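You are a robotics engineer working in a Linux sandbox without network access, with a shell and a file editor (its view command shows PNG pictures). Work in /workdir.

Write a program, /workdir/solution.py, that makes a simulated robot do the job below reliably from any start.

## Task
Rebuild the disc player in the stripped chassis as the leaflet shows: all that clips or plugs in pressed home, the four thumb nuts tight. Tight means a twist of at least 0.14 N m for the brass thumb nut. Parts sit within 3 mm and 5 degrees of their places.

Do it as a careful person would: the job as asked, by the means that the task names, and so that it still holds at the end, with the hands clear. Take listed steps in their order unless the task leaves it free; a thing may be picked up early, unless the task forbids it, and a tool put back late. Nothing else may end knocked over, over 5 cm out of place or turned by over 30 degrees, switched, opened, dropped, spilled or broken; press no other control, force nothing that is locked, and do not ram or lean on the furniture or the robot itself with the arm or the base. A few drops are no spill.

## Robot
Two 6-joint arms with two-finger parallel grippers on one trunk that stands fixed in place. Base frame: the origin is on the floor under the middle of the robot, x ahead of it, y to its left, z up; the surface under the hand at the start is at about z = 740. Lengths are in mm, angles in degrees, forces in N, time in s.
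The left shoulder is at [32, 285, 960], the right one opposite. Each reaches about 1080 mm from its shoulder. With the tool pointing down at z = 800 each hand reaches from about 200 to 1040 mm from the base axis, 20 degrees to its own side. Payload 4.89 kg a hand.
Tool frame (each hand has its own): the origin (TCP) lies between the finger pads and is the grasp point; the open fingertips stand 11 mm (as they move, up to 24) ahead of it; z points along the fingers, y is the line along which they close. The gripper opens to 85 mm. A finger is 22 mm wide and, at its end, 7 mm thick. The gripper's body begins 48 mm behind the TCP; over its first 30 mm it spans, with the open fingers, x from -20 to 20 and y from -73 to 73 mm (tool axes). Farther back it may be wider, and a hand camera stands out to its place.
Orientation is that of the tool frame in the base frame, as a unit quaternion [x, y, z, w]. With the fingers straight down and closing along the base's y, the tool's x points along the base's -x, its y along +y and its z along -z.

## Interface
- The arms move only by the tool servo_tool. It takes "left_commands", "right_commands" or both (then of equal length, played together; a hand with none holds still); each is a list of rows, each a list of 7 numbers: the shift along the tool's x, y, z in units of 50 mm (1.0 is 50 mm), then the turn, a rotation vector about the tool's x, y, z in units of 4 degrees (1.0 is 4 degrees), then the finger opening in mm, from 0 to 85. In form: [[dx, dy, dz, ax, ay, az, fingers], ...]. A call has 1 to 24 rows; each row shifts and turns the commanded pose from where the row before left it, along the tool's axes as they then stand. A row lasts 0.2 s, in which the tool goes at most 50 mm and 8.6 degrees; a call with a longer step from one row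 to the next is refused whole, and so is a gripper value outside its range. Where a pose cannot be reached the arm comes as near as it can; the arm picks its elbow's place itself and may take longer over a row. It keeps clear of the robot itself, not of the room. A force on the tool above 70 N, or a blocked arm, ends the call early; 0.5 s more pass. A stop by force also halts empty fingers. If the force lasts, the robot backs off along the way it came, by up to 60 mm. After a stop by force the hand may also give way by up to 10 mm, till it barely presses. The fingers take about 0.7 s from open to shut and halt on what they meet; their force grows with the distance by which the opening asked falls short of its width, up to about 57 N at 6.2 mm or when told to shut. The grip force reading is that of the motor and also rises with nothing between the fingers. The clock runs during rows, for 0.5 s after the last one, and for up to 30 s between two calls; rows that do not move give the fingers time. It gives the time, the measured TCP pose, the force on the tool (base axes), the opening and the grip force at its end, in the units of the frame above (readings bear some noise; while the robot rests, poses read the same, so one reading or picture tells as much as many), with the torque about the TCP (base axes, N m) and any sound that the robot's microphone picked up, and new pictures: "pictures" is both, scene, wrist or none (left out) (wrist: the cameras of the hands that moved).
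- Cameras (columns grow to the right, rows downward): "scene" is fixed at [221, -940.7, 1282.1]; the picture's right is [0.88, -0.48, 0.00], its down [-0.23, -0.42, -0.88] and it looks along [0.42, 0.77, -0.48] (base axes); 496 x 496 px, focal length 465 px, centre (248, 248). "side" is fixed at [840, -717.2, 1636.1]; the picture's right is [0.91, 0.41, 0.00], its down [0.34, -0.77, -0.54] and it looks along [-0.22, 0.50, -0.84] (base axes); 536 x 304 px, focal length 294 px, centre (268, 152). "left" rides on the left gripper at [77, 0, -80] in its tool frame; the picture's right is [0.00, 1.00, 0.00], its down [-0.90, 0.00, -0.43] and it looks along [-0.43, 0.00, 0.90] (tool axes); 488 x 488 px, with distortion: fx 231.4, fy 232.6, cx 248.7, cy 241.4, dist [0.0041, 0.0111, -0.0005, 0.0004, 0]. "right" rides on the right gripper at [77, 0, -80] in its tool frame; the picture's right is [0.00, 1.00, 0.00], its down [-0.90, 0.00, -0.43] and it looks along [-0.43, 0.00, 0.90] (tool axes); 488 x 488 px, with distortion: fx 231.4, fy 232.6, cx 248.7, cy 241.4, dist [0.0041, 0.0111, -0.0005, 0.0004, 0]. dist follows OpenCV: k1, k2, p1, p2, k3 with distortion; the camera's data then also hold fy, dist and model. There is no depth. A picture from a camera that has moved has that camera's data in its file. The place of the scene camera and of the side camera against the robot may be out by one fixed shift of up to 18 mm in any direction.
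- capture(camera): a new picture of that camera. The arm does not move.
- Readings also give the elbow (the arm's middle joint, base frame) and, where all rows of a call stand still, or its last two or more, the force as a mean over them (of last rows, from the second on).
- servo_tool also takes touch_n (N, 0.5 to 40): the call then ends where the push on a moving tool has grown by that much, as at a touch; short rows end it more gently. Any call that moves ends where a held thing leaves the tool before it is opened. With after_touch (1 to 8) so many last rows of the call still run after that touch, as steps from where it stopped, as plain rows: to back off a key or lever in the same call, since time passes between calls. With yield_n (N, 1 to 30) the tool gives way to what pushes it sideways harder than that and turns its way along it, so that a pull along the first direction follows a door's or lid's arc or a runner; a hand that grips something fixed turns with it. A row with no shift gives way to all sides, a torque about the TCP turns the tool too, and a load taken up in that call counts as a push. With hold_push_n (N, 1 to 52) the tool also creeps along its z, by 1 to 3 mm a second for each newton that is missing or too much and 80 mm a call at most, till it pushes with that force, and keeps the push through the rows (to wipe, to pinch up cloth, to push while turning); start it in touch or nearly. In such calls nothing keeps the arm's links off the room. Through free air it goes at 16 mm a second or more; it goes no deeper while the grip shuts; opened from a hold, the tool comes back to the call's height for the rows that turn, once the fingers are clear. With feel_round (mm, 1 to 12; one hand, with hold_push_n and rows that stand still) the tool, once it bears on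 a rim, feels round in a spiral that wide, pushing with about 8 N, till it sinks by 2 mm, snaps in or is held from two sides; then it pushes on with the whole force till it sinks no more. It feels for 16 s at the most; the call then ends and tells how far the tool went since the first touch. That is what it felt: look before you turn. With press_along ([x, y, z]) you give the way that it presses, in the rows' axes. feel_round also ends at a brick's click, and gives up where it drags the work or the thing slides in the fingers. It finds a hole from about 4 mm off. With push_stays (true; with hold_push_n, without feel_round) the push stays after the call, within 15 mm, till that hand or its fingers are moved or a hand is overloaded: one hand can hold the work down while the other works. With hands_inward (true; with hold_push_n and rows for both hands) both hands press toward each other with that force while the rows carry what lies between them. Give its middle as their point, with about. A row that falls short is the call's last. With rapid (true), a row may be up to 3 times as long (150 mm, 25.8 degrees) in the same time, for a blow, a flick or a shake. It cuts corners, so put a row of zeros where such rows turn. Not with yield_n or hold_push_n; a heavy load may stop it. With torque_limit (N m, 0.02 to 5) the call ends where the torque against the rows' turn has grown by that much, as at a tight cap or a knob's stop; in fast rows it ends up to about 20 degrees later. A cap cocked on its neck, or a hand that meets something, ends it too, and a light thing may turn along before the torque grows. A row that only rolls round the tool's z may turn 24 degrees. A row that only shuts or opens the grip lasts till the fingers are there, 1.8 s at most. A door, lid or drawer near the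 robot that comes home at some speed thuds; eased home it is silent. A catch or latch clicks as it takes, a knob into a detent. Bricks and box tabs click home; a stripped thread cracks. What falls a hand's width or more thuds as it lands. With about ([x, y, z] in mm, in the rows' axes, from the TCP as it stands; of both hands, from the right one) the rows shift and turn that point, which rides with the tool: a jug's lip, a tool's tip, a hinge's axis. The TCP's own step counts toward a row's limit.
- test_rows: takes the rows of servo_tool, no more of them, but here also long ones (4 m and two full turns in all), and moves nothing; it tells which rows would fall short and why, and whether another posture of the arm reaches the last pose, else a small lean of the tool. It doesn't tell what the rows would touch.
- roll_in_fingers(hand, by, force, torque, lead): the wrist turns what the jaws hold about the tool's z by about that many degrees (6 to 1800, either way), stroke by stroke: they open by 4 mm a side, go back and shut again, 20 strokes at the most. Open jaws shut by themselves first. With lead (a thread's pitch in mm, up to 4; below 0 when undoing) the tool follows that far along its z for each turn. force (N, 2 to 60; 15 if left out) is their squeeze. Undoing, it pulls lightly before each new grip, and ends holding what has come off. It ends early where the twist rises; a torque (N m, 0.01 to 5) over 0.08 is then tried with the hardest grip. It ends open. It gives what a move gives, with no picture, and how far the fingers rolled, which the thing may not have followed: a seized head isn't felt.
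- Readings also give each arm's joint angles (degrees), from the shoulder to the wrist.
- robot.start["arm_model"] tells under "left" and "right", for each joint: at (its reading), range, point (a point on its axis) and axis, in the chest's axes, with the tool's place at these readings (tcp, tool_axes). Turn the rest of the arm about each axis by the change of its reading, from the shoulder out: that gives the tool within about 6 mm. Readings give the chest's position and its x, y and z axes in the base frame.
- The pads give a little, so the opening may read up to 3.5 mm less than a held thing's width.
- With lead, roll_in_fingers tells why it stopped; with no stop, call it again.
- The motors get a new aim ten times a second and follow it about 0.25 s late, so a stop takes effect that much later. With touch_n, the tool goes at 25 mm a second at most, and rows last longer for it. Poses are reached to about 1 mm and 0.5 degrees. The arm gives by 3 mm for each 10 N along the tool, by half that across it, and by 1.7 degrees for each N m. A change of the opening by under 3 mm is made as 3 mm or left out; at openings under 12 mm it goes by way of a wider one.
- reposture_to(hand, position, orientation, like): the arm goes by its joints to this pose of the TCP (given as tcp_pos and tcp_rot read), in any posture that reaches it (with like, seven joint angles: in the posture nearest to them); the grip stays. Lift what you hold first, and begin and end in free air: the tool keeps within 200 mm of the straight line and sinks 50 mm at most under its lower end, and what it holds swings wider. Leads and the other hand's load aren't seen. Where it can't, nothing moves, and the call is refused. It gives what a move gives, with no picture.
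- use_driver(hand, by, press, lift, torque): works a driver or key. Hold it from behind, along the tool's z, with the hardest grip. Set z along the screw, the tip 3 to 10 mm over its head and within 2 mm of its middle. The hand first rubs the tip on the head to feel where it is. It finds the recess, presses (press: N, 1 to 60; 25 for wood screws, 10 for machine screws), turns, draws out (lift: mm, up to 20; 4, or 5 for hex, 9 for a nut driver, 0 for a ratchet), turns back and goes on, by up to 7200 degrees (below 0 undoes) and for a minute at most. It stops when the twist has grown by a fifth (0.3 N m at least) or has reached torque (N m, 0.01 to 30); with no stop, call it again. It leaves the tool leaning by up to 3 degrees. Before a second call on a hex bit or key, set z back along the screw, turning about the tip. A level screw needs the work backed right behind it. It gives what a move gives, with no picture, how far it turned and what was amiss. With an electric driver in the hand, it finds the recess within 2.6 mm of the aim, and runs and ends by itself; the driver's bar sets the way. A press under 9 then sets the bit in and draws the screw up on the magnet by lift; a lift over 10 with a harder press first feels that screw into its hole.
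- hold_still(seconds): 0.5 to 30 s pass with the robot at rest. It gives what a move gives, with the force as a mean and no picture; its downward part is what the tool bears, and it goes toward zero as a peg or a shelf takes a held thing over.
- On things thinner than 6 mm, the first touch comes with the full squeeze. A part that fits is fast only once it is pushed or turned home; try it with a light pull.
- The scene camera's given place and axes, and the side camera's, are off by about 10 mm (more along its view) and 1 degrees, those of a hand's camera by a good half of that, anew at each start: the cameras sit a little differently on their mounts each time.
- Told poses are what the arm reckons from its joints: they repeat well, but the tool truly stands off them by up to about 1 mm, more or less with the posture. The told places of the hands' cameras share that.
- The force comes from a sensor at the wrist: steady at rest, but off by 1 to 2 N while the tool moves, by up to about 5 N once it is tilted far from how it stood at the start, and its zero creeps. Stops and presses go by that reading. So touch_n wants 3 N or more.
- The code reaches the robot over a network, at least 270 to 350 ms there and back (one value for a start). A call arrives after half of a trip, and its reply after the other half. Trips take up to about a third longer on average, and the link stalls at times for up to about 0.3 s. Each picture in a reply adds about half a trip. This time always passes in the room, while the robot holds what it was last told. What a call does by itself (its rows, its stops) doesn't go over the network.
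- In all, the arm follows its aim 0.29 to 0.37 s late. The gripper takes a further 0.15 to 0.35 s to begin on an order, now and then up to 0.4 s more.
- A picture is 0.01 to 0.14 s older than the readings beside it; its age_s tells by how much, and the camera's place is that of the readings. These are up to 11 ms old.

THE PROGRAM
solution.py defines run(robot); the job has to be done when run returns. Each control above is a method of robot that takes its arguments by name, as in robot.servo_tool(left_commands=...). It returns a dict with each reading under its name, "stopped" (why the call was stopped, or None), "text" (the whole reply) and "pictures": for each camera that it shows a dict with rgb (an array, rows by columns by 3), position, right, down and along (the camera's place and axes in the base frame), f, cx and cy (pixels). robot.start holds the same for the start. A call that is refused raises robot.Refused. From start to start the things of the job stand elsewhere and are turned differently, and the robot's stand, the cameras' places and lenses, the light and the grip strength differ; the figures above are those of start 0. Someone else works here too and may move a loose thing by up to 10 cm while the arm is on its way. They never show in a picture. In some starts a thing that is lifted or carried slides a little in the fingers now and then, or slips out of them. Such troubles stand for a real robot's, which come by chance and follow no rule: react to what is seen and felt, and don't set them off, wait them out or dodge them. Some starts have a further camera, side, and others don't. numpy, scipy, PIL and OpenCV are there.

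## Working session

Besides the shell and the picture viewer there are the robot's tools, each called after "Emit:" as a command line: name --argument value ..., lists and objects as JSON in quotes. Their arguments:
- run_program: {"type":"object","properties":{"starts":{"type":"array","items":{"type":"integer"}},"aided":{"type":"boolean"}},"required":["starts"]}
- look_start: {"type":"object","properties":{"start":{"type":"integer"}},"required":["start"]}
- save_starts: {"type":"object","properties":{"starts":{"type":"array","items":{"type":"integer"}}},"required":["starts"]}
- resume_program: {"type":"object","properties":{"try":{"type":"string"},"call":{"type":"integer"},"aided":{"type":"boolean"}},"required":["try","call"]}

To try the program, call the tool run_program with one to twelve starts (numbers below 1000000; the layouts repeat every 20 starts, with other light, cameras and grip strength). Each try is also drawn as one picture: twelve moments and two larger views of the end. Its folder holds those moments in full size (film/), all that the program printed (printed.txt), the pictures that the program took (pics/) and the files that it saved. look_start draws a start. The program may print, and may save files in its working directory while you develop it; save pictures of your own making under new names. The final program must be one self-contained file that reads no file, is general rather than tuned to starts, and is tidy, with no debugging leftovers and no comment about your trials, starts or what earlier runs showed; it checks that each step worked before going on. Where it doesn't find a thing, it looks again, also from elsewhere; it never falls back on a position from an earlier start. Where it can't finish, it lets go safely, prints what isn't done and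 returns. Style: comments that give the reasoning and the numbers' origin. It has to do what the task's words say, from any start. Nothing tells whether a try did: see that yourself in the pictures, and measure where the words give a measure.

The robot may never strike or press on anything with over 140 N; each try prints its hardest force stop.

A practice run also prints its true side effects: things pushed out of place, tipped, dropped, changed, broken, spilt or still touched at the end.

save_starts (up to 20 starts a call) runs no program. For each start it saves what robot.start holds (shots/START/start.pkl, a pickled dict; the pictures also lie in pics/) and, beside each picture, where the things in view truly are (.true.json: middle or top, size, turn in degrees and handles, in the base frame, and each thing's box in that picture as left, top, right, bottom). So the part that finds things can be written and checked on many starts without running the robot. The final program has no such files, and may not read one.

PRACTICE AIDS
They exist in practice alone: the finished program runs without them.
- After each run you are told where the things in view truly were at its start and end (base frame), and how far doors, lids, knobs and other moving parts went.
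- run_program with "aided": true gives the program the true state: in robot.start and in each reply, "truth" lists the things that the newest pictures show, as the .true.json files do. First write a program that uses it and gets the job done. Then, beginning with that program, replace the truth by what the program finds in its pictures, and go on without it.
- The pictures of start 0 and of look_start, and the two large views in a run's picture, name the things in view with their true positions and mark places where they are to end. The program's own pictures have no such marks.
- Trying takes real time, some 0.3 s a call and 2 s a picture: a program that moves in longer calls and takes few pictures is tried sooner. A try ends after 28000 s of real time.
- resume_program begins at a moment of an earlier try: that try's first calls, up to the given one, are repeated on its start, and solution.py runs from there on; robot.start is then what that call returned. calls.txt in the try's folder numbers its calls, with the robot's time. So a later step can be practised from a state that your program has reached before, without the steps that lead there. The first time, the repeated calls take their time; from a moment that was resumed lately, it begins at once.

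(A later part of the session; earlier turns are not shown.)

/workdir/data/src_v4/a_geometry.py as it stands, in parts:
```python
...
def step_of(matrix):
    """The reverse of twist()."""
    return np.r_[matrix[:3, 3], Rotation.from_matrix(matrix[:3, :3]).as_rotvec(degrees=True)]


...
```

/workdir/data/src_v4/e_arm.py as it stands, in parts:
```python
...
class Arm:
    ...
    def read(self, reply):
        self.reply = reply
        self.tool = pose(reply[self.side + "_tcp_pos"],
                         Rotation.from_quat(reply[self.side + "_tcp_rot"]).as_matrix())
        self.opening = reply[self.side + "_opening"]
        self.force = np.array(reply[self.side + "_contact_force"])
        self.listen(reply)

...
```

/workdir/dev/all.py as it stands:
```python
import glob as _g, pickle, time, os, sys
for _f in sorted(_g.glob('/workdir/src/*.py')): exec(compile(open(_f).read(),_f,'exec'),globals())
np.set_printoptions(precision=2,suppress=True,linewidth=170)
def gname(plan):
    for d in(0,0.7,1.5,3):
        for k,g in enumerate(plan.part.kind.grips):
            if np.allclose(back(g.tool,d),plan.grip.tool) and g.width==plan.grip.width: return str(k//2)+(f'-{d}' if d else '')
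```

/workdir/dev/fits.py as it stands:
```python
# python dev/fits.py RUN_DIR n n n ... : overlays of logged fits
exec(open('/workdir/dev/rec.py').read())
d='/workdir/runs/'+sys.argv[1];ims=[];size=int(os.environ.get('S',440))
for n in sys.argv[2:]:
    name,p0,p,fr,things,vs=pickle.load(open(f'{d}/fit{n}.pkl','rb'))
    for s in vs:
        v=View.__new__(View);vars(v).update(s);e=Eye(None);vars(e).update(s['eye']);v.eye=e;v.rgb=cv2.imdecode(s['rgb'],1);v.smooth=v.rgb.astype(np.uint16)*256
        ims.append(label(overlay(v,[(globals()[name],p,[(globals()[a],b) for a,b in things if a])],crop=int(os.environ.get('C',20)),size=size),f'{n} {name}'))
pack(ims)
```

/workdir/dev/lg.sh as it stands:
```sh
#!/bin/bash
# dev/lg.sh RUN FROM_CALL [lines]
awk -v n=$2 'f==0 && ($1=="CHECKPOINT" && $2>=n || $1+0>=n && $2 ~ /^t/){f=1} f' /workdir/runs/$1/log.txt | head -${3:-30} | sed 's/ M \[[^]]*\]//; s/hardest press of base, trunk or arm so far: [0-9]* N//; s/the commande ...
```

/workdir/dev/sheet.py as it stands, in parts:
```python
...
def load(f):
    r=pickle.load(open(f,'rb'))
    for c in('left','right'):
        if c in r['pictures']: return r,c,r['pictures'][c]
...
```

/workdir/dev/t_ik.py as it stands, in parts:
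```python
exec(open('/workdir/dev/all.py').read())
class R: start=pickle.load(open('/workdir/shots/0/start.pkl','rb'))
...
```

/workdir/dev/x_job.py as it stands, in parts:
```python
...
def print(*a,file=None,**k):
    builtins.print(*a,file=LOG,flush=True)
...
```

```bash
cd /workdir && cat src/c_vision.py
```

```text
# ---------------------------------------------------------------------------------------------
# Seeing: fitting the edges of a solid to the hand cameras' pictures
# ---------------------------------------------------------------------------------------------

class View:
    """One picture of a hand camera."""

    COARSE = 4  # pixels to a cell of the masks

    def __init__(self, picture, eye, opening):
        self.eye, self.opening = eye, opening
        self.focal = np.array([picture["f"], picture.get("fy", picture["f"])])
        self.centre = np.array([picture["cx"], picture["cy"]])
        self.dist = picture.get("dist", np.zeros(5))
        self.told = told_place(picture)
        self.rgb = picture["rgb"]
        self.smooth = cv2.GaussianBlur(self.rgb.astype(np.uint16) * 256, (0, 0), 0.6)
        # Most of any picture is mat, bench or chassis, which are about equally bright.
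        self.brightness = np.percentile(np.log(self.rgb[len(self.rgb) // 3::4, ::4] + 4.0).mean(2), 62)

    @property
    def camera(self):
        return self.told @ self.eye.mount

    @property
    def tool(self):
        return self.told @ inverse(self.eye.told)

    def hiders(self, things):
        """The hand and these things, in the camera's frame."""
        back = inverse(self.camera)
        return ([(hand(round(self.opening)), inverse(self.eye.on_tool))]
                + [(solid, back @ place) for solid, place in things])

    def edges(self, solid, place, things, reach):
        spacing = np.clip(round(solid.extent / 20) / 2 + 0.5, 1, 3)
        return Edges(self, solid, inverse(self.camera) @ place, self.hiders(things), reach, spacing)

    def project(self, points):
        """Pixels of points given in the camera's frame, by OpenCV's lens model."""
        depth = np.maximum(points[..., 2], 1e-3)
        x, y = np.clip(points[..., 0] / depth, -2, 2), np.clip(points[..., 1] / depth, -2, 2)
        k1, k2, p1, p2, k3 = self.dist
        r = x * x + y * y
        scale = 1 + r * (k1 + r * (k2 + r * k3))
        return np.stack([x * scale + 2 * p1 * x * y + p2 * (r + 2 * x * x),
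                         y * scale + p1 * (r + 2 * y * y) + 2 * p2 * x * y],
                        axis=-1) * self.focal + self.centre

    def inside(self, pixels, border=6):
        return ((pixels > border) & (pixels < np.array(self.rgb.shape[1::-1]) - border)).all(-1)

    def shows(self, points, hiders):
        """Which of these points, given in the camera's frame, are in the picture and not hidden."""
        keep = self.inside(self.project(points)) & (points[:, 2] > 20)
        keep[keep] = (first_hit(hiders, np.zeros(3), unit(points[keep]))
                      > np.linalg.norm(points[keep], axis=1) - 1.5)
        return keep

    def rays(self):
        """A ray in the camera's frame for every COARSE-th pixel."""
        pixels = np.dstack(np.meshgrid(*(np.arange(0.0, n, self.COARSE) for n in self.rgb.shape[1::-1])))
        flat = (pixels - self.centre) / self.focal
        for _ in range(3):
            rays = np.dstack([flat, np.ones(flat.shape[:2])])
            flat = flat + (pixels - self.project(rays)) / self.focal
        return unit(rays)

    def bare(self, things):
        """A coarse mask of the pixels that show neither the hand nor one of these things."""
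        rays = self.rays()
        free = np.isinf(first_hit(self.hiders(things), np.zeros(3), rays.reshape(-1, 3)))
        return cv2.erode(free.reshape(rays.shape[:2]).astype(np.float32), np.ones((2, 2)))

    def colours(self, pixels):
        return sample(self.smooth, pixels) / np.float32(256)

    def tones(self, points):
        """At points given in the camera's frame: brightness, red against blue and green against
        both, as logarithms and taken from the mat's, so that exposure and cast drop out."""
        mix = np.float32([[1 / 3, 1, -0.5], [1 / 3, 0, 1], [1 / 3, -1, -0.5]])
        return np.log(self.colours(self.project(points)) + 4) @ mix - np.float32([self.brightness, *self.eye.cast])


def told_place(picture):
    axes = np.column_stack([picture["right"], picture["down"], picture["along"]])
    return pose(picture["position"], Rotation.from_matrix(axes).as_matrix())


def sample(image, pixels):
    """Bilinear lookup of an array of pixels whose last axis is (column, row)."""
    grid = pixels.reshape(-1, pixels.shape[-2], 2).astype(np.float32)
    found = cv2.remap(image, grid, None, cv2.INTER_LINEAR, borderMode=cv2.BORDER_REPLICATE)
    return found.reshape(pixels.shape[:-1] + image.shape[2:])


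class Edges:
    """The edges that a solid should show in a view, and the contrast found across each.

    place is the solid's pose in the camera's frame; hiders are (solid, pose) in that frame too.
    strength[i, k] tells how much of an edge lies offsets[k] pixels beside point i, and
    slope[i] how far that point's image moves across the edge for each unit of a twist()."""

    def __init__(self, view, solid, place, hiders, reach, spacing):
        points, tangents = solid.outline(inverse(place)[:3, 3], spacing)
        seen = apply(place, points)
        keep = view.shows(seen, hiders)
        self.points, seen = points[keep], seen[keep]
        if not keep.any():
            return
        self.pixels = view.project(seen)
        motion = np.stack([view.project(seen + 0.01 * axis) - self.pixels
                           for axis in place[:3, :3].T], axis=1) / 0.01
        along = unit(np.einsum("nk,nkp->np", tangents[keep], motion))
        self.normals = along[:, ::-1] * (1, -1)
        push = np.einsum("nkp,np->nk", motion, self.normals)
        self.slope = np.hstack([push, np.radians(np.cross(self.points, push))])
        # Colour profiles in half-pixel steps, on three lines side by side to tame the grain.
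        steps = np.arange(-reach - 1, reach + 1.1, 0.5)
        self.offsets = steps[1:-1]
        lines = (self.pixels[:, None, None] + np.array([-1.3, 0, 1.3])[:, None, None]
                 * along[:, None, None] + steps[:, None] * self.normals[:, None, None])
        colour = view.colours(lines)
        profile = colour.mean(1)
        self.contrast = np.linalg.norm(profile[:, 2:] - profile[:, :-2], axis=2)
        askew = np.linalg.norm(colour[:, 2] - colour[:, 0], axis=2)[:, 1:-1] / 2.6
        # Saturating at about 10 levels a pixel keeps a glint from outvoting a faint true edge.
        clear = np.maximum(self.contrast - askew - 1.5, 0)
        self.strength = clear / (clear + 10)

    def __len__(self):
        return len(self.points)

    def nearest(self, expected, width):
        """For each point, the offset of the likeliest edge near the expected one, and a weight."""
        c = self.contrast
        peak = (c[:, 1:-1] >= c[:, :-2]) & (c[:, 1:-1] > c[:, 2:])
        bend = np.minimum(c[:, :-2] - 2 * c[:, 1:-1] + c[:, 2:], -1e-6)
        where = self.offsets[1:-1] + 0.25 * np.clip((c[:, :-2] - c[:, 2:]) / bend, -1, 1)
        worth = peak * self.strength[:, 1:-1] / (1 + ((where - expected[:, None]) / width) ** 2) ** 2
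        each, best = np.arange(len(c)), worth.argmax(1)
        return where[each, best], worth[each, best]


def best_step(sets, slopes, start):
    """The step, a few units from start at most, that lays the edges on the most contrast.

    A random search that narrows on its best tries, so that no single wrong edge can trap it."""
    strength, slope = np.vstack([edges.strength for edges in sets]), np.vstack(slopes)
    random = np.random.default_rng(0)
    few = random.permutation(len(slope))[:500]
    strength, slope = strength[few], slope[few]
    ridge = strength - cv2.blur(strength, (17, 1), borderType=cv2.BORDER_REFLECT)
    mean, root = np.zeros(len(start)), np.eye(len(start))
    best = mean
    for count, soften in ((2500, 2.5), (800, 2.0), (600, 1.5), (400, 1.0)):
        table = np.pad(cv2.GaussianBlur(ridge, (13, 1), soften), ((0, 0), (1, 1)))
        tries = np.vstack([best, mean + random.normal(size=(count, len(start))) @ root.T])
        column = np.rint(2 * tries @ slope.T).astype(int) + table.shape[1] // 2
        score = table[np.arange(len(slope)), np.clip(column, 0, table.shape[1] - 1)].mean(1)
        score -= 0.002 * ((tries - start) ** 2).sum(1)
        top = tries[np.argsort(-score)[:20]]
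        best, mean = top[0], top[:8].mean(0)
        root = np.linalg.cholesky(np.cov(top.T) + 0.001 * np.eye(len(start)))
    return best


def refine_step(sets, slopes, start, width):
    """Robust least squares on the nearest edges; a unit away from start costs as much as a
    pixel's miss at one point."""
    slope, step = np.vstack(slopes), np.zeros(len(start))
    for narrowing in (1.5, 1.2, 1.0, 1.0):
        found = [edges.nearest(each @ step, width * narrowing) for edges, each in zip(sets, slopes)]
        offset, weight = (np.concatenate(column) for column in zip(*found))
        step = np.linalg.solve((slope.T * weight) @ slope + np.eye(len(start)),
                               (slope.T * weight) @ offset + start)
    return step


def leeway(frame, shifts, turns):
    """How far a thing may be off, along and about a frame's axes, as steps in the thing's own."""
    return adjoint(frame) * np.r_[shifts, turns]


def fit(solid, place, views, freedom, things=(), reach=12):
    """The solid's pose that best suits the views, and how well it does (0 to 1).

    freedom is a leeway() round place; reach is how many pixels off the first guess may be."""
    total, sets = np.zeros(6), []
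    for reach, width in [(reach, None)] * (reach > 5) + [(5, 2.0), (4, 1.2), (4, 0.8)]:
        sets = [edges for edges in (view.edges(solid, place, things, reach) for view in views) if len(edges)]
        if sum(map(len, sets)) < 12:
            return place, 0.0
        slopes = [edges.slope @ freedom for edges in sets]
        step = refine_step(sets, slopes, -total, width) if width else best_step(sets, slopes, -total)
        total, place = total + step, place @ twist(freedom @ step)
    return place, np.concatenate([edges.nearest(each @ step, 1.2)[1] for edges, each in zip(sets, slopes)]).mean()


def find_fingers(eye, views):
    """A first correction of the camera's seat, which may be out by 20 mm along its view."""
    tries = []
    for along in (0, -9, 9, -18, 18):
        eye.mount = shift(0, 0, along)
        tries.append((calibrate(eye, views)[1], eye.mount))
    eye.mount = max(tries, key=lambda each: each[0])[1]


def calibrate(eye, views, frame=None):
    """Corrects the camera's seat by its own fingers and, if its pose is roughly given, by the
    chassis. Returns the chassis's pose and the fit's worth.

    The fingers fix where the camera sits; the chassis, seen from several sides, how it is turned."""
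    freedom = np.diag([5, 5, 5] + [0.05 if frame is None else 0.5] * 3 + [3, 3, 2, 0.02, 0.02, 0.6])
    total = np.zeros(12)
    rough = [(28, None), (10, None)] if frame is None else [(10, None)]
    for reach, width in rough + [(5, 2.0), (4, 1.2), (4, 0.8), (4, 0.8)]:
        sets, slopes = [], []
        for view in views:
            place = inverse(eye.on_tool)
            seen = [(Edges(view, pads(view.opening), place, [], reach, 1), place, 0)]
            if frame is not None:
                seen.append((view.edges(CHASSIS, frame, (), reach), inverse(view.camera) @ frame, 1))
            for edges, place, moves in seen:
                if len(edges):
                    sets.append(edges)
                    slopes.append(np.c_[-edges.slope @ adjoint(inverse(place)), moves * edges.slope] @ freedom)
        if width:
            step = refine_step(sets, slopes, -total, width)
        else:  # the rough search moves one thing only: the camera, or else the chassis
            step, free = np.zeros(12), slice(0, 3) if frame is None else slice(6, 12)
            step[free] = best_step(sets, [each[:, free] for each in slopes], -total[free])
        total += step
        eye.mount = eye.mount @ twist((freedom @ step)[:6])
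        frame = None if frame is None else frame @ twist((freedom @ step)[6:])
    return frame, np.concatenate([edges.nearest(each @ step, 1.2)[1] for edges, each in zip(sets, slopes)]).mean()


def find_cast(eye, views, frame):
    """Sets the camera's colour cast to the tone of the mat, wherever these views show it."""
    spots = apply(frame, np.c_[np.random.default_rng(0).uniform(*MAT, (2000, 2)), np.zeros(2000)])
    tones = []
    for view in views:
        seen = apply(inverse(view.camera), spots)
        seen = seen[view.shows(seen, view.hiders([(CHASSIS, frame)]))]
        tones.extend(view.tones(seen) if len(seen) else [])
    eye.cast = eye.cast + np.median(tones, axis=0)[1:]


def find_leaflet(views, frame):
    """The leaflet stands behind the mat; it is wanted only so as to keep clear of it."""
    tries = []
    for x, y in itertools.product((215, 235), (0, -25, 25)):
        place = frame @ shift(x, y, -3) @ turn(Y, 30)
        for reach in (20, 8):
            place, worth = fit(SHEET, place, views, leeway(LEVEL, (5, 7, 2), (0.1, 1, 0.5)), [(CHASSIS, frame)], reach)
        tries.append((worth, place))
        if worth > 0.5:
            break
    return max(tries, key=lambda each: each[0])
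```

View /workdir/view/a.png

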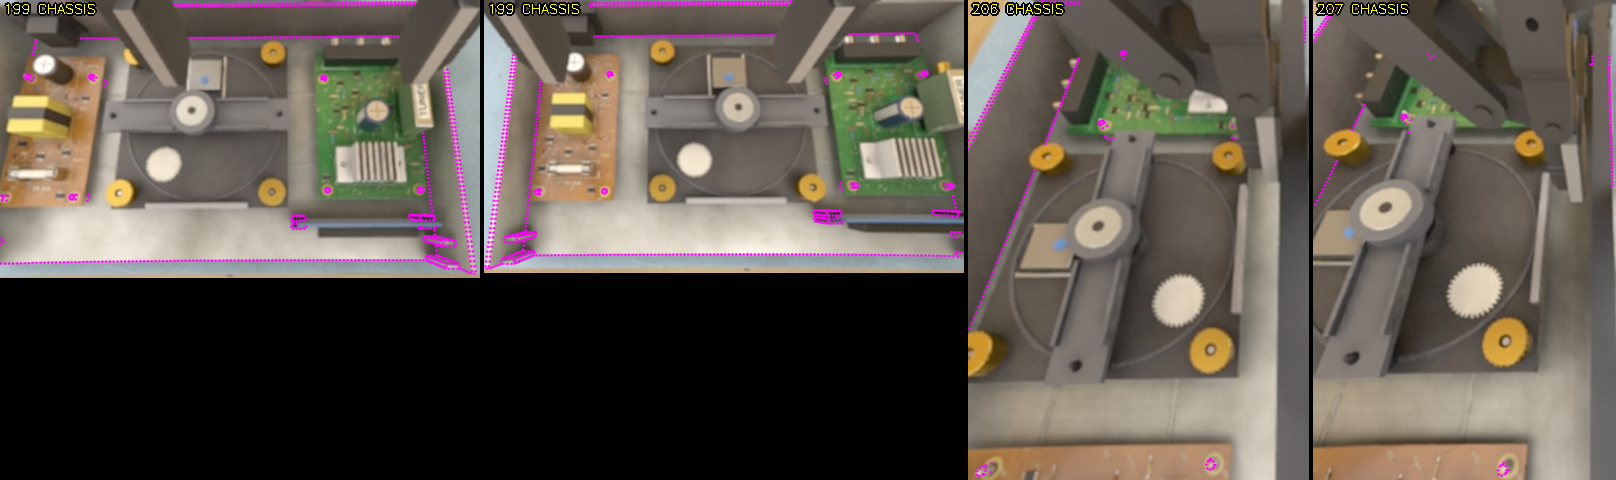

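```bash
cd /workdir && grep -n "^frame" runs/034_start74/log.txt; sed -n 553,583p runs/034_start74/log.txt | sed 's/ M \[[^]]*\]//' | cut -c1-200; cat dev/ck.py
```

```text
9:frame [627.7,75.2,747.1]
  380 t1610 r 24r j85  @ [135.7,-472.6,103.4] F [0.0,0.9,-0.2] o 85.3 0.1 
    fit#184 DISPLAY 2 v d [-0.29,-0.03,0.33] [0.9,0.1,-0.2] w 0.54
    fit#185 DISPLAY 2 v d [0.0,-0.01,0.02] [0.0,0.0,0.0] w 0.54
    fit#186 DISPLAY 2 v d [-0.45,0.06,0.61] [-0.0,-0.9,-0.1] w 0.43
    fit#187 DISPLAY 2 v d [-0.0,-0.01,0.06] [-0.1,-0.1,0.0] w 0.43
    fit#188 DISPLAY 2 v d [-0.02,0.2,0.09] [0.0,0.0,0.1] w 0.52
   seen True [126.2,-402.3,4.9] z[0.9,-0.5,-0.0] truth-belief [-0.2,0.0,1.1]
  383 t1617 r 3r j84  @ [147.5,-416.0,39.4] F [0.6,0.4,-0.4] o 85.3 0.0 
  384 t1619 r 5r j84 {'touch_n': 6} @ [132.0,-406.7,22.1] F [-0.5,0.8,0.2] o 85.3 0.1 
  385 t1622 r 3r j0  @ [131.9,-407.0,21.6] F [-0.9,0.6,-0.2] o 71.9 49.9 
  386 t1623 r 4r j0 {'touch_n': 25} @ [131.7,-407.2,41.3] F [0.2,1.4,-1.0] o 71.9 49.8 
  389 t1637 r 22r j0 {'touch_n': 12} @ [-93.5,-116.5,74.0] F [-1.1,1.6,-1.4] o 71.9 47.3 
    fit#189 DISPLAY 1 v d [-0.01,-0.02,-0.31] [0.2,0.1,-0.2] w 0.21
    fit#190 DISPLAY 1 v d [0.02,-0.06,-2.93] [0.3,-1.4,-0.3] w 0.34
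    fit#191 DISPLAY 1 v d [6.18,0.02,-3.57] [0.3,5.6,-0.2] w 0.62
    fit#192 CHASSIS 1 v d [1.18,-0.47,0.18] [-0.0,0.0,0.2] w 0.43
  390 t1639 r 3r j0 {'touch_n': 6} @ [-99.4,-117.2,64.2] F [-1.1,1.4,-0.7] o 71.9 48.1 
     off seat hover [0.4,0.1,23.3] [0.1,-0.0,-0.4]
  393 t1643 r 8r j0 {'touch_n': 5} @ [-98.7,-117.2,58.6] F [-1.0,2.9,-1.4] o 71.9 48.0 r5 TOUCH
  394 t1645 r 4r j0 {'hold_push_n': 10} @ [-98.9,-117.2,44.4] F [-3.5,4.6,0.4] o 71.9 47.2 
     off seat sunk True [-0.6,0.1,2.7] [0.0,-0.0,-0.4]
  395 t1647 r 2r j76  @ [-98.1,-117.9,44.2] F [-2.2,1.6,-0.4] o 76.3 0.1 
    fit#193 CHASSIS 1 v d [1.44,-0.1,-0.05] [-0.0,0.0,0.1] w 0.52
    fit#194 DISPLAY 1 v d [-0.2,-0.2,-0.01] [0.3,-0.1,0.1] w 0.51
    fit#195 DISPLAY 1 v d [-0.23,-0.17,-2.99] [0.3,-0.1,0.1] w 0.51
    fit#196 DISPLAY 1 v d [-0.08,-0.15,1.87] [-0.0,-0.2,-0.2] w 0.31
    fit#197 DISPLAY 1 v d [-0.15,-0.14,2.67] [0.2,-0.3,-0.2] w 0.23
   seated -0.0 truth-belief [-4.5,0.2,0.8]
CHECKPOINT 396 step 17 front panel real 2673 cpu 70
PLAN front panel 1.4 left open 22 grip 0 -> seat from [156.5,38.2,24.9] z[-0.0,0.0,1.0]
  398 t1657 l 13r j85  @ [-3.3,-63.9,164.0] F [1.3,0.5,1.4] o 85.3 0.1 
import sys;A=sys.argv[1:];sys.argv=sys.argv[:1]
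exec(open('/workdir/dev/t_plan.py').read())
def job_ck(run,n):
    k=int(run.split('start')[1]);job=job_of(20+k%20);st=pickle.load(open(f'/workdir/runs/{run}/ck{n}.pkl','rb'));R=job.room
    R.frame,R.chassis,R.leaflet=st['frame'],st['chassis'],st['leaflet']
    for p,(a,b) in zip(R.parts,st['parts']): p.place,p.home=a,b
    for s,a in job.arms.items(): vars(a.eye).update(st['arms'][s]['eye']);a.root=st['arms'][s]['root'];a.aim=st['arms'][s]['aim']
    return job
```

```bash
cd /workdir && for r in $(ls runs | grep -E '^03[34]'); do echo -n "$r: "; grep "   seated" runs/$r/log.txt | sed 's/.*truth-belief \[//; s/,[^,]*\]//' | tr '\n' ' ' | cut -c1-170; echo; done | grep -v '^$'
```

```text
033_start60: -0.1,0.1 0.1,0.1 0.2,0.3 0.0,0.4 0.1,0.1 -0.2,-0.8 0.4,0.3 -0.5,-0.2 0.4,111.6 -0.5,0.0 -0.8,0.1 -4.1,0.9 0.4,-0.3 
033_start61: 3.0,-0.3 -1.5,-0.5 -1.0,-0.5 -1.2,-1.0 -1.0,-0.5 -0.7,-0.7 -0.3,-0.6 0.2,-0.5 26.3,-407.5 0.1,-0.6 -0.4,-0.6 0.1,111.9 -3.5,-0.1 -0.0,-2.0 
033_start62: 0.1,0.1 0.4,-0.0 -0.3,-0.0 0.9,0.0 -0.2,-0.2 1.0,-0.2 -0.4,-0.3 -0.4,0.8 -42.9,-399.4 0.1,-0.2 -0.5,0.4 111.8,-0.0 -2.2,-0.2 1.0,-1.1 
033_start63: -1.4,-0.8 -0.6,0.1 -1.6,-1.4 -1.3,-0.4 -0.5,-0.4 -0.4,-0.6 -0.5,-0.5 0.5,0.3 0.7,112.5 1.0,0.1 0.9,112.1 -3.4,1.0 0.4,-0.3 
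033_start64: 0.1,0.5 -0.2,-0.3 -0.6,0.2 -0.5,-0.0 -0.5,0.0 
033_start65: 0.7,0.3 0.3,0.3 -0.0,0.3 0.5,0.4 0.4,0.8 1.2,-0.1 -0.1,0.7 0.4,-0.0 -6.9,111.9 0.4,0.4 0.8,0.2 -2.9,-0.0 -0.6,-0.4 
033_start66: -0.3,-0.2 -0.8,0.1 -0.9,-0.2 -0.8,-0.1 -0.6,0.7 -0.8,-0.1 -0.5,-0.2 -0.7,0.5 -0.7,111.6 -0.7,-0.0 0.0,-0.3 0.0,-0.3 -0.4,-0.1 
033_start67: 0.2,0.7 -0.3,0.6 -0.2,0.6 0.3,0.6 0.2,0.7 0.0,0.9 -0.0,0.5 0.0,0.6 0.0,-0.5 0.5,111.8 0.3,-0.1 0.2,-0.2 -0.9,0.2 -0.6,1.1 
033_start70: -1.5,0.8 
033_start72: 3.5,-0.3 0.2,-0.2 0.2,-0.1 0.1,-0.3 1.1,-0.1 0.5,-0.3 -0.0,-0.6 0.5,-1.1 1.4,-0.9 -0.2,-0.3 -1.2,111.8 0.1,-0.6 -0.3,0.2 -2.7,0.9 -0.3,0.7 
033_start73: -0.3,1.6 0.4,1.2 -0.4,1.1 0.5,1.4 -0.2,0.5 -0.6,0.7 -0.4,0.8 0.1,-0.7 0.2,-0.3 0.5,-0.3 0.5,-0.5 0.3,-0.2 -0.7,-0.4 2.7,-0.2 
033_start78: -0.0,0.1 -0.2,-0.1 0.4,0.1 0.6,-0.0 -0.5,-0.1 -0.3,0.3 0.5,-0.1 0.6,-0.3 -133.4,-441.2 0.0,-0.0 111.3,-111.8 -0.1,0.2 
034_start68: -0.4,0.0 -0.1,0.2 -0.5,-0.1 -0.5,0.0 0.2,0.0 -0.3,0.5 0.5,0.2 -0.8,-0.1 -0.4,0.8 -0.8,113.0 111.0,0.7 -0.9,-0.4 
034_start69: 0.0,-1.5 -0.8,-0.3 -1.0,-0.4 -0.8,-0.5 0.2,0.3 -0.9,-0.3 -0.8,-0.4 -1.1,0.7 -0.9,0.8 -0.3,1.0 -0.8,0.7 -3.3,2.1 -2.8,-1.0 
034_start71: 0.8,0.1 -0.8,-1.3 -0.4,-1.1 0.1,-0.7 -0.7,0.3 -0.1,-0.1 0.4,-0.2 0.4,-0.8 0.1,0.4 -0.6,-0.4 -0.5,0.1 -0.0,0.2 -2.6,0.0 -2.0,-0.2 
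034_start74: -1.1,-0.6 -0.4,-0.5 -0.7,-0.3 0.4,-0.0 0.0,0.5 -0.4,0.2 -0.2,0.1 -159.0,-410.0 -0.3,0.2 -0.0,-0.3 110.7,0.3 -4.5,0.2 
034_start75: 0.1,-0.2 -0.4,0.2 -0.3,0.1 -0.2,-0.1 -0.1,0.1 -0.3,0.2 -0.3,-0.8 -150.4,-420.8 -150.3,-308.5 -0.3,1.0 -0.8,0.7 -0.6,0.7 
034_start76: -0.2,-0.2 -1.1,-0.7 -1.0,-0.3 -0.6,-0.7 -0.8,-0.3 -1.0,-0.6 -0.9,-0.6 -2.1,0.4 -36.8,-400.0 -0.5,0.4 110.2,-112.6 -1.1,-0.6 -2.2,-0.3 -1.4,0.2 
034_start77: 3.5,-0.2 -0.7,0.6 -0.4,1.8 0.1,0.6 -0.2,0.8 1.3,0.8 -0.5,-0.3 0.8,0.5 0.5,-0.3 0.8,111.9 0.4,-0.1 0.7,111.9 -3.1,0.9 -1.5,-0.9 
034_start79: 0.1,0.3 -0.5,0.4 -0.5,0.4 -0.5,0.5 -0.5,0.4 -0.6,0.2 -0.4,0.2 -130.9,-417.1 -1.2,0.4 110.4,-112.2 -0.6,1.2 -3.3,1.2 -2.9,0.5 
034_start84: 0.7,0.1 -0.6,-0.5 0.2,-0.5 -0.4,-0.7 -0.2,0.8 -0.2,-1.0 1.0,0.1 -0.6,0.3 1.6,112.1 110.8,-1.1 -0.5,0.7 -4.0,1.3 -1.7,-0.5 
034_start85: 2.8,0.1 -0.3,-0.8 -1.0,-0.6 -0.6,-0.1 -0.4,0.1 -0.6,0.0 -0.0,-0.0 -0.1,0.1 -0.5,0.1 -0.5,-0.2 -0.7,0.1 0.1,-0.1 0.1,-0.3 -0.5,-0.2 -0.3,-0.1 0.4,-2.2 0.1,-0.7 -0.1,-0.7 -
034_start87: -0.1,0.3 -0.6,0.5 0.0,0.0 0.4,-0.2 -0.7,0.4 0.2,0.3 -0.8,1.0 -1.0,0.5 0.3,0.3 0.2,-0.7 -0.2,111.8 0.2,-0.7 -0.4,-0.0 -3.2,-0.2 0.5,1.5 
034_start98: 2.5,-0.5 -1.0,0.2 -0.7,-1.1 -1.1,0.6 -0.1,-0.4 -0.2,-0.3 -0.2,0.1 -0.2,-1.0 -0.2,0.1 -0.5,-0.6 -0.5,-0.0 111.4,-0.1 -0.4,-0.2 -3.2,0.5 -2.1,-1.7 
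```

```bash
cd /workdir && S=760 C=2 python dev/fits.py 034_start74 193 206
```

```text
(no output)
```

View /workdir/view/a.png

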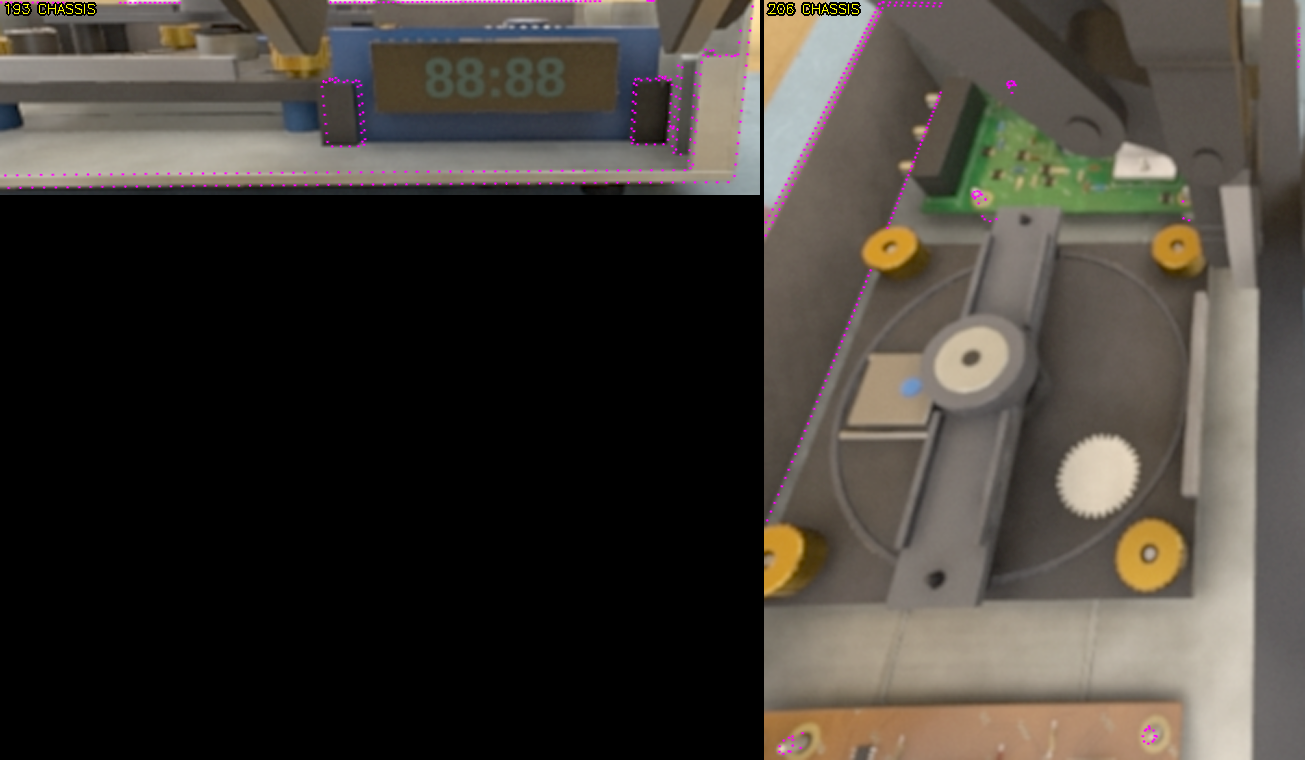

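```bash
cd /workdir && cat > dev/ch.py <<'E'
# python dev/ch.py RUN [from_fit]: chassis belief after each fit, base frame
exec(open('/workdir/dev/all.py').read())
import re
for run in sys.argv[1:]:
    L=open(f'/workdir/runs/{run}/log.txt').read();out=[]
    L=L[L.index('step 15'):] if 'step 15' in L else ''
    for m in re.finditer(r'fit#(\d+) CHASSIS (\d) v.*w (\S+)|CHECKPOINT \d+ step (\d+)|sunk (\w+)',L):
        if m[4]: out.append('| S'+m[4]);continue
        if m[5]: out.append('sunk'+m[5][0]);continue
        name,p0,p,*_=pickle.load(open(f'/workdir/runs/{run}/fit{m[1]}.pkl','rb'))
        out.append(f'#{m[1]}/{m[2]}:{p[0,3]:.1f},{p[1,3]:.1f},{p[2,3]-748:.1f},{step_of(p)[5]:.2f}({m[3][1:]})')
    print(run,' '.join(out[:17]))
E
python dev/ch.py 034_start74 034_start75 034_start77 034_start79 034_start84 034_start87 034_start98
```

```text
034_start74 #182/1:625.9,74.9,-0.8,0.13(.59) sunkT | S16 #192/1:627.1,74.4,-0.6,0.31(.43) sunkT #193/1:628.5,74.3,-0.7,0.41(.52) | S17 #198/2:625.2,74.8,-0.3,0.04(.43) #199/2:625.2,74.8,-0.2,0.03(.44) #206/1:626.7,74.8,-0.2,-0.13(.39) sunkT #207/1:627.3,75.7,-0.5,0.05(.48) #209/2:625.7,74.8,-0.1,0.09(.30) #210/2:625.6,74.8,-0.0,0.07(.30) #211/2:625.6,74.8,0.0,0.07(.29) #212/2:625.6,74.8,0.0,0.07(.29) #215/2:625.4,75.0,-0.3,0.07(.31)
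034_start75 #182/1:575.6,23.8,0.1,-0.14(.43) sunkT | S16 #192/1:575.6,24.1,-0.4,-0.06(.40) sunkT #193/1:575.6,24.2,-0.3,-0.06(.41) | S17 #195/2:575.6,23.9,-0.0,-0.12(.42) #196/2:575.6,23.8,-0.0,-0.12(.42) #203/1:575.7,24.1,-0.1,-0.02(.26) #204/1:575.7,24.2,-0.1,0.05(.26) #208/2:575.4,24.0,0.3,-0.10(.42) #209/2:575.4,24.0,0.3,-0.10(.42) #210/2:574.7,24.7,-0.5,-0.04(.48) #211/2:574.7,24.7,-0.5,-0.05(.49) #218/1:576.2,24.5,-1.0,-0.20(.50) sunkT
034_start77 #190/1:575.0,25.2,-0.3,0.11(.57) sunkT | S16 #200/1:576.0,24.9,-0.8,0.43(.40) sunkT #201/1:577.0,24.8,-1.1,0.49(.47) | S17 #206/2:575.0,25.0,-0.6,0.09(.46) #207/2:575.0,25.0,-0.6,0.09(.46) #214/1:575.2,25.7,-0.7,0.09(.46) sunkF #218/1:575.2,25.9,-0.8,0.08(.42) sunkT #219/1:575.4,25.9,-0.9,0.07(.36)
034_start79 #173/1:676.7,73.9,-1.0,-0.15(.64) sunkT | S16 #183/1:677.8,73.5,-0.9,0.03(.50) sunkT #184/1:677.9,73.0,-0.7,0.10(.57) | S17 #189/2:675.6,74.1,-0.4,-0.24(.47) #190/2:675.6,74.1,-0.3,-0.24(.48) #197/1:675.8,74.0,-0.5,-0.36(.39) sunkF #201/1:676.3,73.7,-0.6,-0.42(.40) sunkT #202/1:676.5,73.6,-0.6,-0.25(.54)
034_start84 #223/1:622.6,-73.8,-0.7,-1.02(.48) sunkT | S16 #233/1:623.8,-74.3,-0.8,-0.79(.43) sunkT #234/1:624.3,-74.2,-0.7,-0.68(.48) | S17 #239/2:622.1,-72.9,-0.4,-0.92(.45) #240/2:622.1,-72.9,-0.4,-0.92(.45) #247/1:622.2,-72.8,-0.7,-1.01(.37) sunkF #251/1:621.4,-73.5,-1.3,-1.47(.42) sunkF #255/1:621.7,-73.4,-1.4,-1.50(.40) sunkT #256/1:610.9,-67.5,-1.4,-1.36(.24) #257/1:613.5,-67.3,-1.4,-2.83(.45)
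034_start87 #195/1:574.4,-75.0,-0.4,0.15(.62) sunkT | S16 #213/1:575.6,-75.3,-0.6,0.35(.46) sunkT #214/1:576.2,-75.2,-0.7,0.46(.49) | S17 #219/2:574.4,-75.4,-0.2,0.21(.45) #220/2:574.4,-75.4,-0.2,0.22(.46) #223/2:574.5,-75.4,-0.3,0.21(.46) #224/2:574.5,-75.4,-0.4,0.21(.46) #230/1:574.4,-74.8,0.1,0.20(.50) sunkT #231/1:577.7,-74.9,0.0,0.21(.45) #233/2:574.4,-74.8,-0.4,0.12(.38) #234/2:574.4,-74.8,-0.5,0.12(.39) #237/2:574.5,-75.3,-0.6,0.20(.35)
034_start98 #198/1:626.1,-24.4,-0.4,0.16(.60) sunkT | S16 #208/1:627.2,-25.1,-0.2,0.41(.44) sunkT #209/1:628.1,-25.8,-0.6,0.48(.50) | S17 #214/2:626.3,-24.6,-0.8,0.15(.43) #215/2:626.3,-24.6,-0.8,0.14(.43) #222/1:628.1,-25.8,-1.5,-0.22(.33) sunkF #226/1:629.9,-26.3,-2.0,-0.53(.29) #227/1:630.6,-26.5,-1.7,-1.04(.27) #231/2:626.4,-25.0,-0.8,0.09(.41) #232/2:626.4,-25.0,-0.7,0.09(.43) #233/2:626.3,-24.7,-0.6,0.09(.49) #234/2:626.3,-24.7,-0.6,0.10(.49)
```

```bash
cd /workdir && W=190 bash dev/lg.sh 034_start75 415 40 | grep -v "fit#21[2-7]"; S=520 C=2 python dev/fits.py 034_start75 203 218 220
```

```text
  421 t1666 l 3r j22  @ [156.0,42.5,79.8] F [0.0,1.3,0.4] o 22.1 0.0 
  422 t1668 l 6r j22 {'touch_n': 6} @ [155.8,42.3,55.2] F [0.0,0.8,0.3] o 22.1 0.2 
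  424 t1671 l 3r j0  @ [155.8,42.3,54.9] F [-0.3,1.1,0.5] o 10.1 52.3 
  425 t1673 l 5r j0 {'touch_n': 25} @ [155.6,42.4,74.5] F [0.1,1.4,-1.1] o 10.1 52.6 
  427 t1680 l 3r j0 {'touch_n': 12} @ [-92.8,-0.7,129.9] F [-0.2,1.3,-0.4] o 10.1 52.9 
    fit#218 CHASSIS 1 v d [1.51,-0.21,-0.5] [0.0,0.0,-0.2] w 0.50
  428 t1682 l 3r j0 {'touch_n': 6} @ [-91.4,-1.1,118.0] F [-0.2,0.7,-0.9] o 10.1 52.7 
     off seat hover [0.4,0.2,46.9] [-0.0,0.1,0.4]
  430 t1686 l 8r j0 {'touch_n': 5} @ [-91.4,-2.7,116.1] F [0.2,1.5,-0.4] o 10.1 53.0 
  431 t1689 l 16r j0 {'touch_n': 4} @ [-91.5,4.4,115.9] F [-0.3,-0.2,-0.9] o 10.1 52.8 r15 TOUCH
   wall felt [0.0,1.3,-0.0] F [-0.5,-0.4,-0.4]
  434 t1695 l 20r j0 {'touch_n': 5} @ [-92.4,1.9,96.2] F [-2.7,0.1,-0.9] o 10.1 52.8 r8 TOUCH
  435 t1696 l 4r j0 {'hold_push_n': 10} @ [-92.6,1.1,92.0] F [-6.0,-5.3,5.4] o 10.1 52.3 
  436 t1698 l 4r j0 {'hold_push_n': 10} @ [-92.8,1.7,85.0] F [-3.7,-0.1,1.4] o 10.1 52.7 
  437 t1701 l 10r j0 {'touch_n': 5} @ [-92.9,1.4,69.9] F [-0.6,0.6,0.2] o 10.1 53.0 r10 TOUCH
     off seat sunk True [-1.3,0.2,0.2] [-0.2,-0.2,0.1]
  438 t1703 l 4r j0 {'hold_push_n': 10} @ [-92.9,1.5,69.9] F [-3.7,0.2,7.9] o 10.1 52.7 
  439 t1705 l 2r j14  @ [-92.9,1.5,69.9] F [0.0,0.9,0.6] o 15.1 0.0 
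    fit#219 CHASSIS 1 v d [2.53,-0.09,-0.02] [0.0,0.0,0.1] w 0.47
    fit#220 PANEL 1 v d [0.46,-0.0,0.49] [-0.0,0.1,0.1] w 0.04
front panel: it does not show at its seat
  441 t1710 l 7r j14 {'touch_n': 20} @ [-92.4,1.1,125.9] F [-0.3,0.8,-0.2] o 15.1 0.1 
  442 t1714 l 14r j85  @ [-104.7,-56.3,115.8] F [0.2,1.6,1.3] o 84.7 0.0 
   look_round [False]
PLAN front panel None
   look_round ['[95.3,47.9,39.7] z[-0.2,-0.0,1.0]']
   look_again []
   DRAG [-30.0,0.0,0.0]
PLAN front panel 1.1 left open 0 grip None -> drag from [95.3,47.9,39.7] z[-0.2,-0.0,1.0]
    fit#221 CHASSIS 2 v d [-3.8,0.52,0.51] [0.0,0.0,0.0] w 0.39
    fit#222 CHASSIS 2 v d [-0.07,0.0,0.08] [0.0,0.0,0.0] w 0.40
    fit#223 PANEL 4 v d [-0.59,0.23,-0.28] [0.8,-0.9,0.7] w 0.22
    fit#224 PANEL 4 v d [-0.27,0.3,0.51] [0.2,0.0,0.1] w 0.22
   seen False [94.5,48.4,39.9] z[-0.2,-0.0,1.0] truth-belief [-187.2,-47.3,-2.1]
   DRAG [-30.0,0.0,0.0]
PLAN front panel 1.6 left open 0 grip None -> drag from [94.5,48.4,39.9] z[-0.2,-0.0,1.0]
    fit#225 CHASSIS 2 v d [0.18,0.0,0.03] [0.0,0.0,0.0] w 0.38
```

View /workdir/view/a.png

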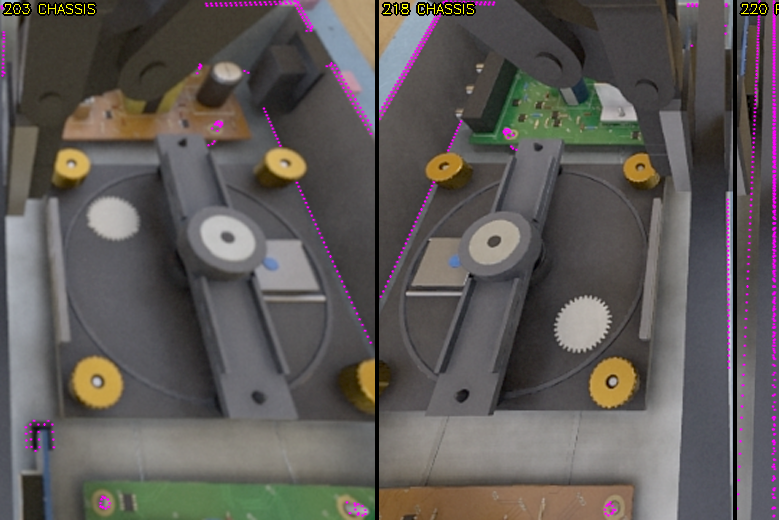

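```bash
cd /workdir && W=190 bash dev/lg.sh 034_start68 438 36
```

```text
  438 t1724 r 3r j28  @ [-48.6,-48.3,96.5] F [0.2,0.1,0.5] o 28.4 0.1 
    fit#204 CHASSIS 1 v d [-0.37,0.5,-0.17] [0.0,0.0,0.0] w 0.35
    fit#205 NUT 1 v d [-0.01,-0.26,0.1] [0.8,-0.5,0.0] w 0.56
    fit#206 NUT 1 v d [-0.27,-0.48,-2.16] [0.8,-0.4,0.0] w 0.57
    fit#207 NUT 1 v d [-0.51,-0.7,-4.41] [0.9,-0.4,-0.0] w 0.56
   seated 0.8 truth-belief [-0.9,-0.4,-0.4]
CHECKPOINT 438 step 15 clamp bridge real 2740 cpu 80
PLAN clamp bridge 1.1 right open 43.8 grip 0 -> seat from [190.0,-258.0,7.0] z[0.0,-0.0,1.0]
  439 t1728 r 14r j85  @ [250.2,-249.3,84.0] F [0.1,0.0,0.6] o 84.7 0.2 
    fit#208 BRIDGE 2 v d [0.34,0.02,0.03] [-0.1,-0.0,0.1] w 0.35
    fit#209 BRIDGE 2 v d [-0.0,-0.0,0.0] [0.0,-0.0,-0.0] w 0.35
    fit#210 BRIDGE 2 v d [0.01,0.0,0.02] [0.0,-0.0,0.0] w 0.35
   seen True [190.4,-258.0,7.0] z[0.0,-0.0,1.0] 
  441 t1733 r 3r j44  @ [191.0,-256.6,54.0] F [0.5,-0.4,0.6] o 43.5 0.0 
  442 t1735 r 5r j44 {'touch_n': 6} @ [190.9,-256.6,28.3] F [0.5,0.1,0.5] o 43.5 0.1 
  444 t1738 r 3r j0  @ [190.5,-257.5,28.7] F [0.3,0.3,0.8] o 31.9 52.1 
  445 t1740 r 4r j0 {'touch_n': 25} @ [190.5,-257.4,48.6] F [0.1,-0.1,0.2] o 31.9 51.7 
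  447 t1747 r 3r j0 {'touch_n': 12} @ [6.8,8.8,100.3] F [0.2,0.1,0.5] o 31.6 51.7 
    fit#211 BRIDGE 1 v d [-0.01,0.09,0.06] [-0.0,0.0,1.0] w 0.10
    fit#212 BRIDGE 1 v d [-0.03,-0.03,1.68] [-0.0,-0.0,0.9] w 0.14
    fit#213 BRIDGE 1 v d [-0.02,-0.28,1.96] [-0.1,-0.0,1.3] w 0.15
    fit#214 CHASSIS 1 v d [-0.16,-0.27,0.07] [-0.0,-0.0,-0.1] w 0.46
    fit#215 DRIVE 1 v d [-0.27,0.37,-0.15] [-0.0,0.0,-0.2] w 0.40
  448 t1749 r 3r j0 {'touch_n': 6} @ [7.0,8.7,88.6] F [0.9,0.0,0.4] o 31.6 51.7 
     off seat hover [-0.3,-0.1,9.5] [-0.2,-0.1,0.0]
  451 t1753 r 7r j0 {'touch_n': 5} @ [6.6,8.0,85.9] F [0.6,-0.1,0.8] o 31.6 51.9 r5 TOUCH
  452 t1755 r 4r j0 {'hold_push_n': 10} @ [6.6,8.0,85.9] F [-1.2,-1.5,8.8] o 31.6 52.2 
  453 t1765 r 4r j0 {'hold_push_n': 10, 'feel_round': 3} @ [3.1,6.9,81.5] F [0.8,0.5,0.9] o 31.6 51.8 the right tool went since the first touch: [-3.7, -1.0, -4.1] | r4 it sank and bears aga
     off seat sunk True [-3.8,-1.0,2.8] [0.9,-1.1,-1.7]
  454 t1767 r 4r j0 {'hold_push_n': 10} @ [3.1,6.9,81.5] F [-1.9,-0.8,10.7] o 31.6 51.8 
  455 t1769 r 4r j0 {'hold_push_n': 16} @ [3.1,6.9,81.5] F [-2.9,-1.4,14.6] o 31.6 51.8 
  456 t1770 r 4r j0 {'hold_push_n': 22} @ [3.0,6.9,81.5] F [-3.4,0.2,22.6] o 31.6 51.7 
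  457 t1772 r 4r j0 {'hold_push_n': 28} @ [2.9,6.9,81.4] F [-2.4,-1.6,28.3] o 31.6 51.6 
  458 t1774 r 4r j0 {'hold_push_n': 34} @ [2.9,6.9,81.4] F [-3.7,-2.2,32.5] o 31.6 52.1 
  459 t1776 r 2r j36  @ [3.6,6.9,81.7] F [0.3,0.5,0.4] o 36.0 0.0 
    fit#216 CHASSIS 1 v d [0.04,0.92,1.23] [-0.0,0.0,-0.0] w 0.23
```

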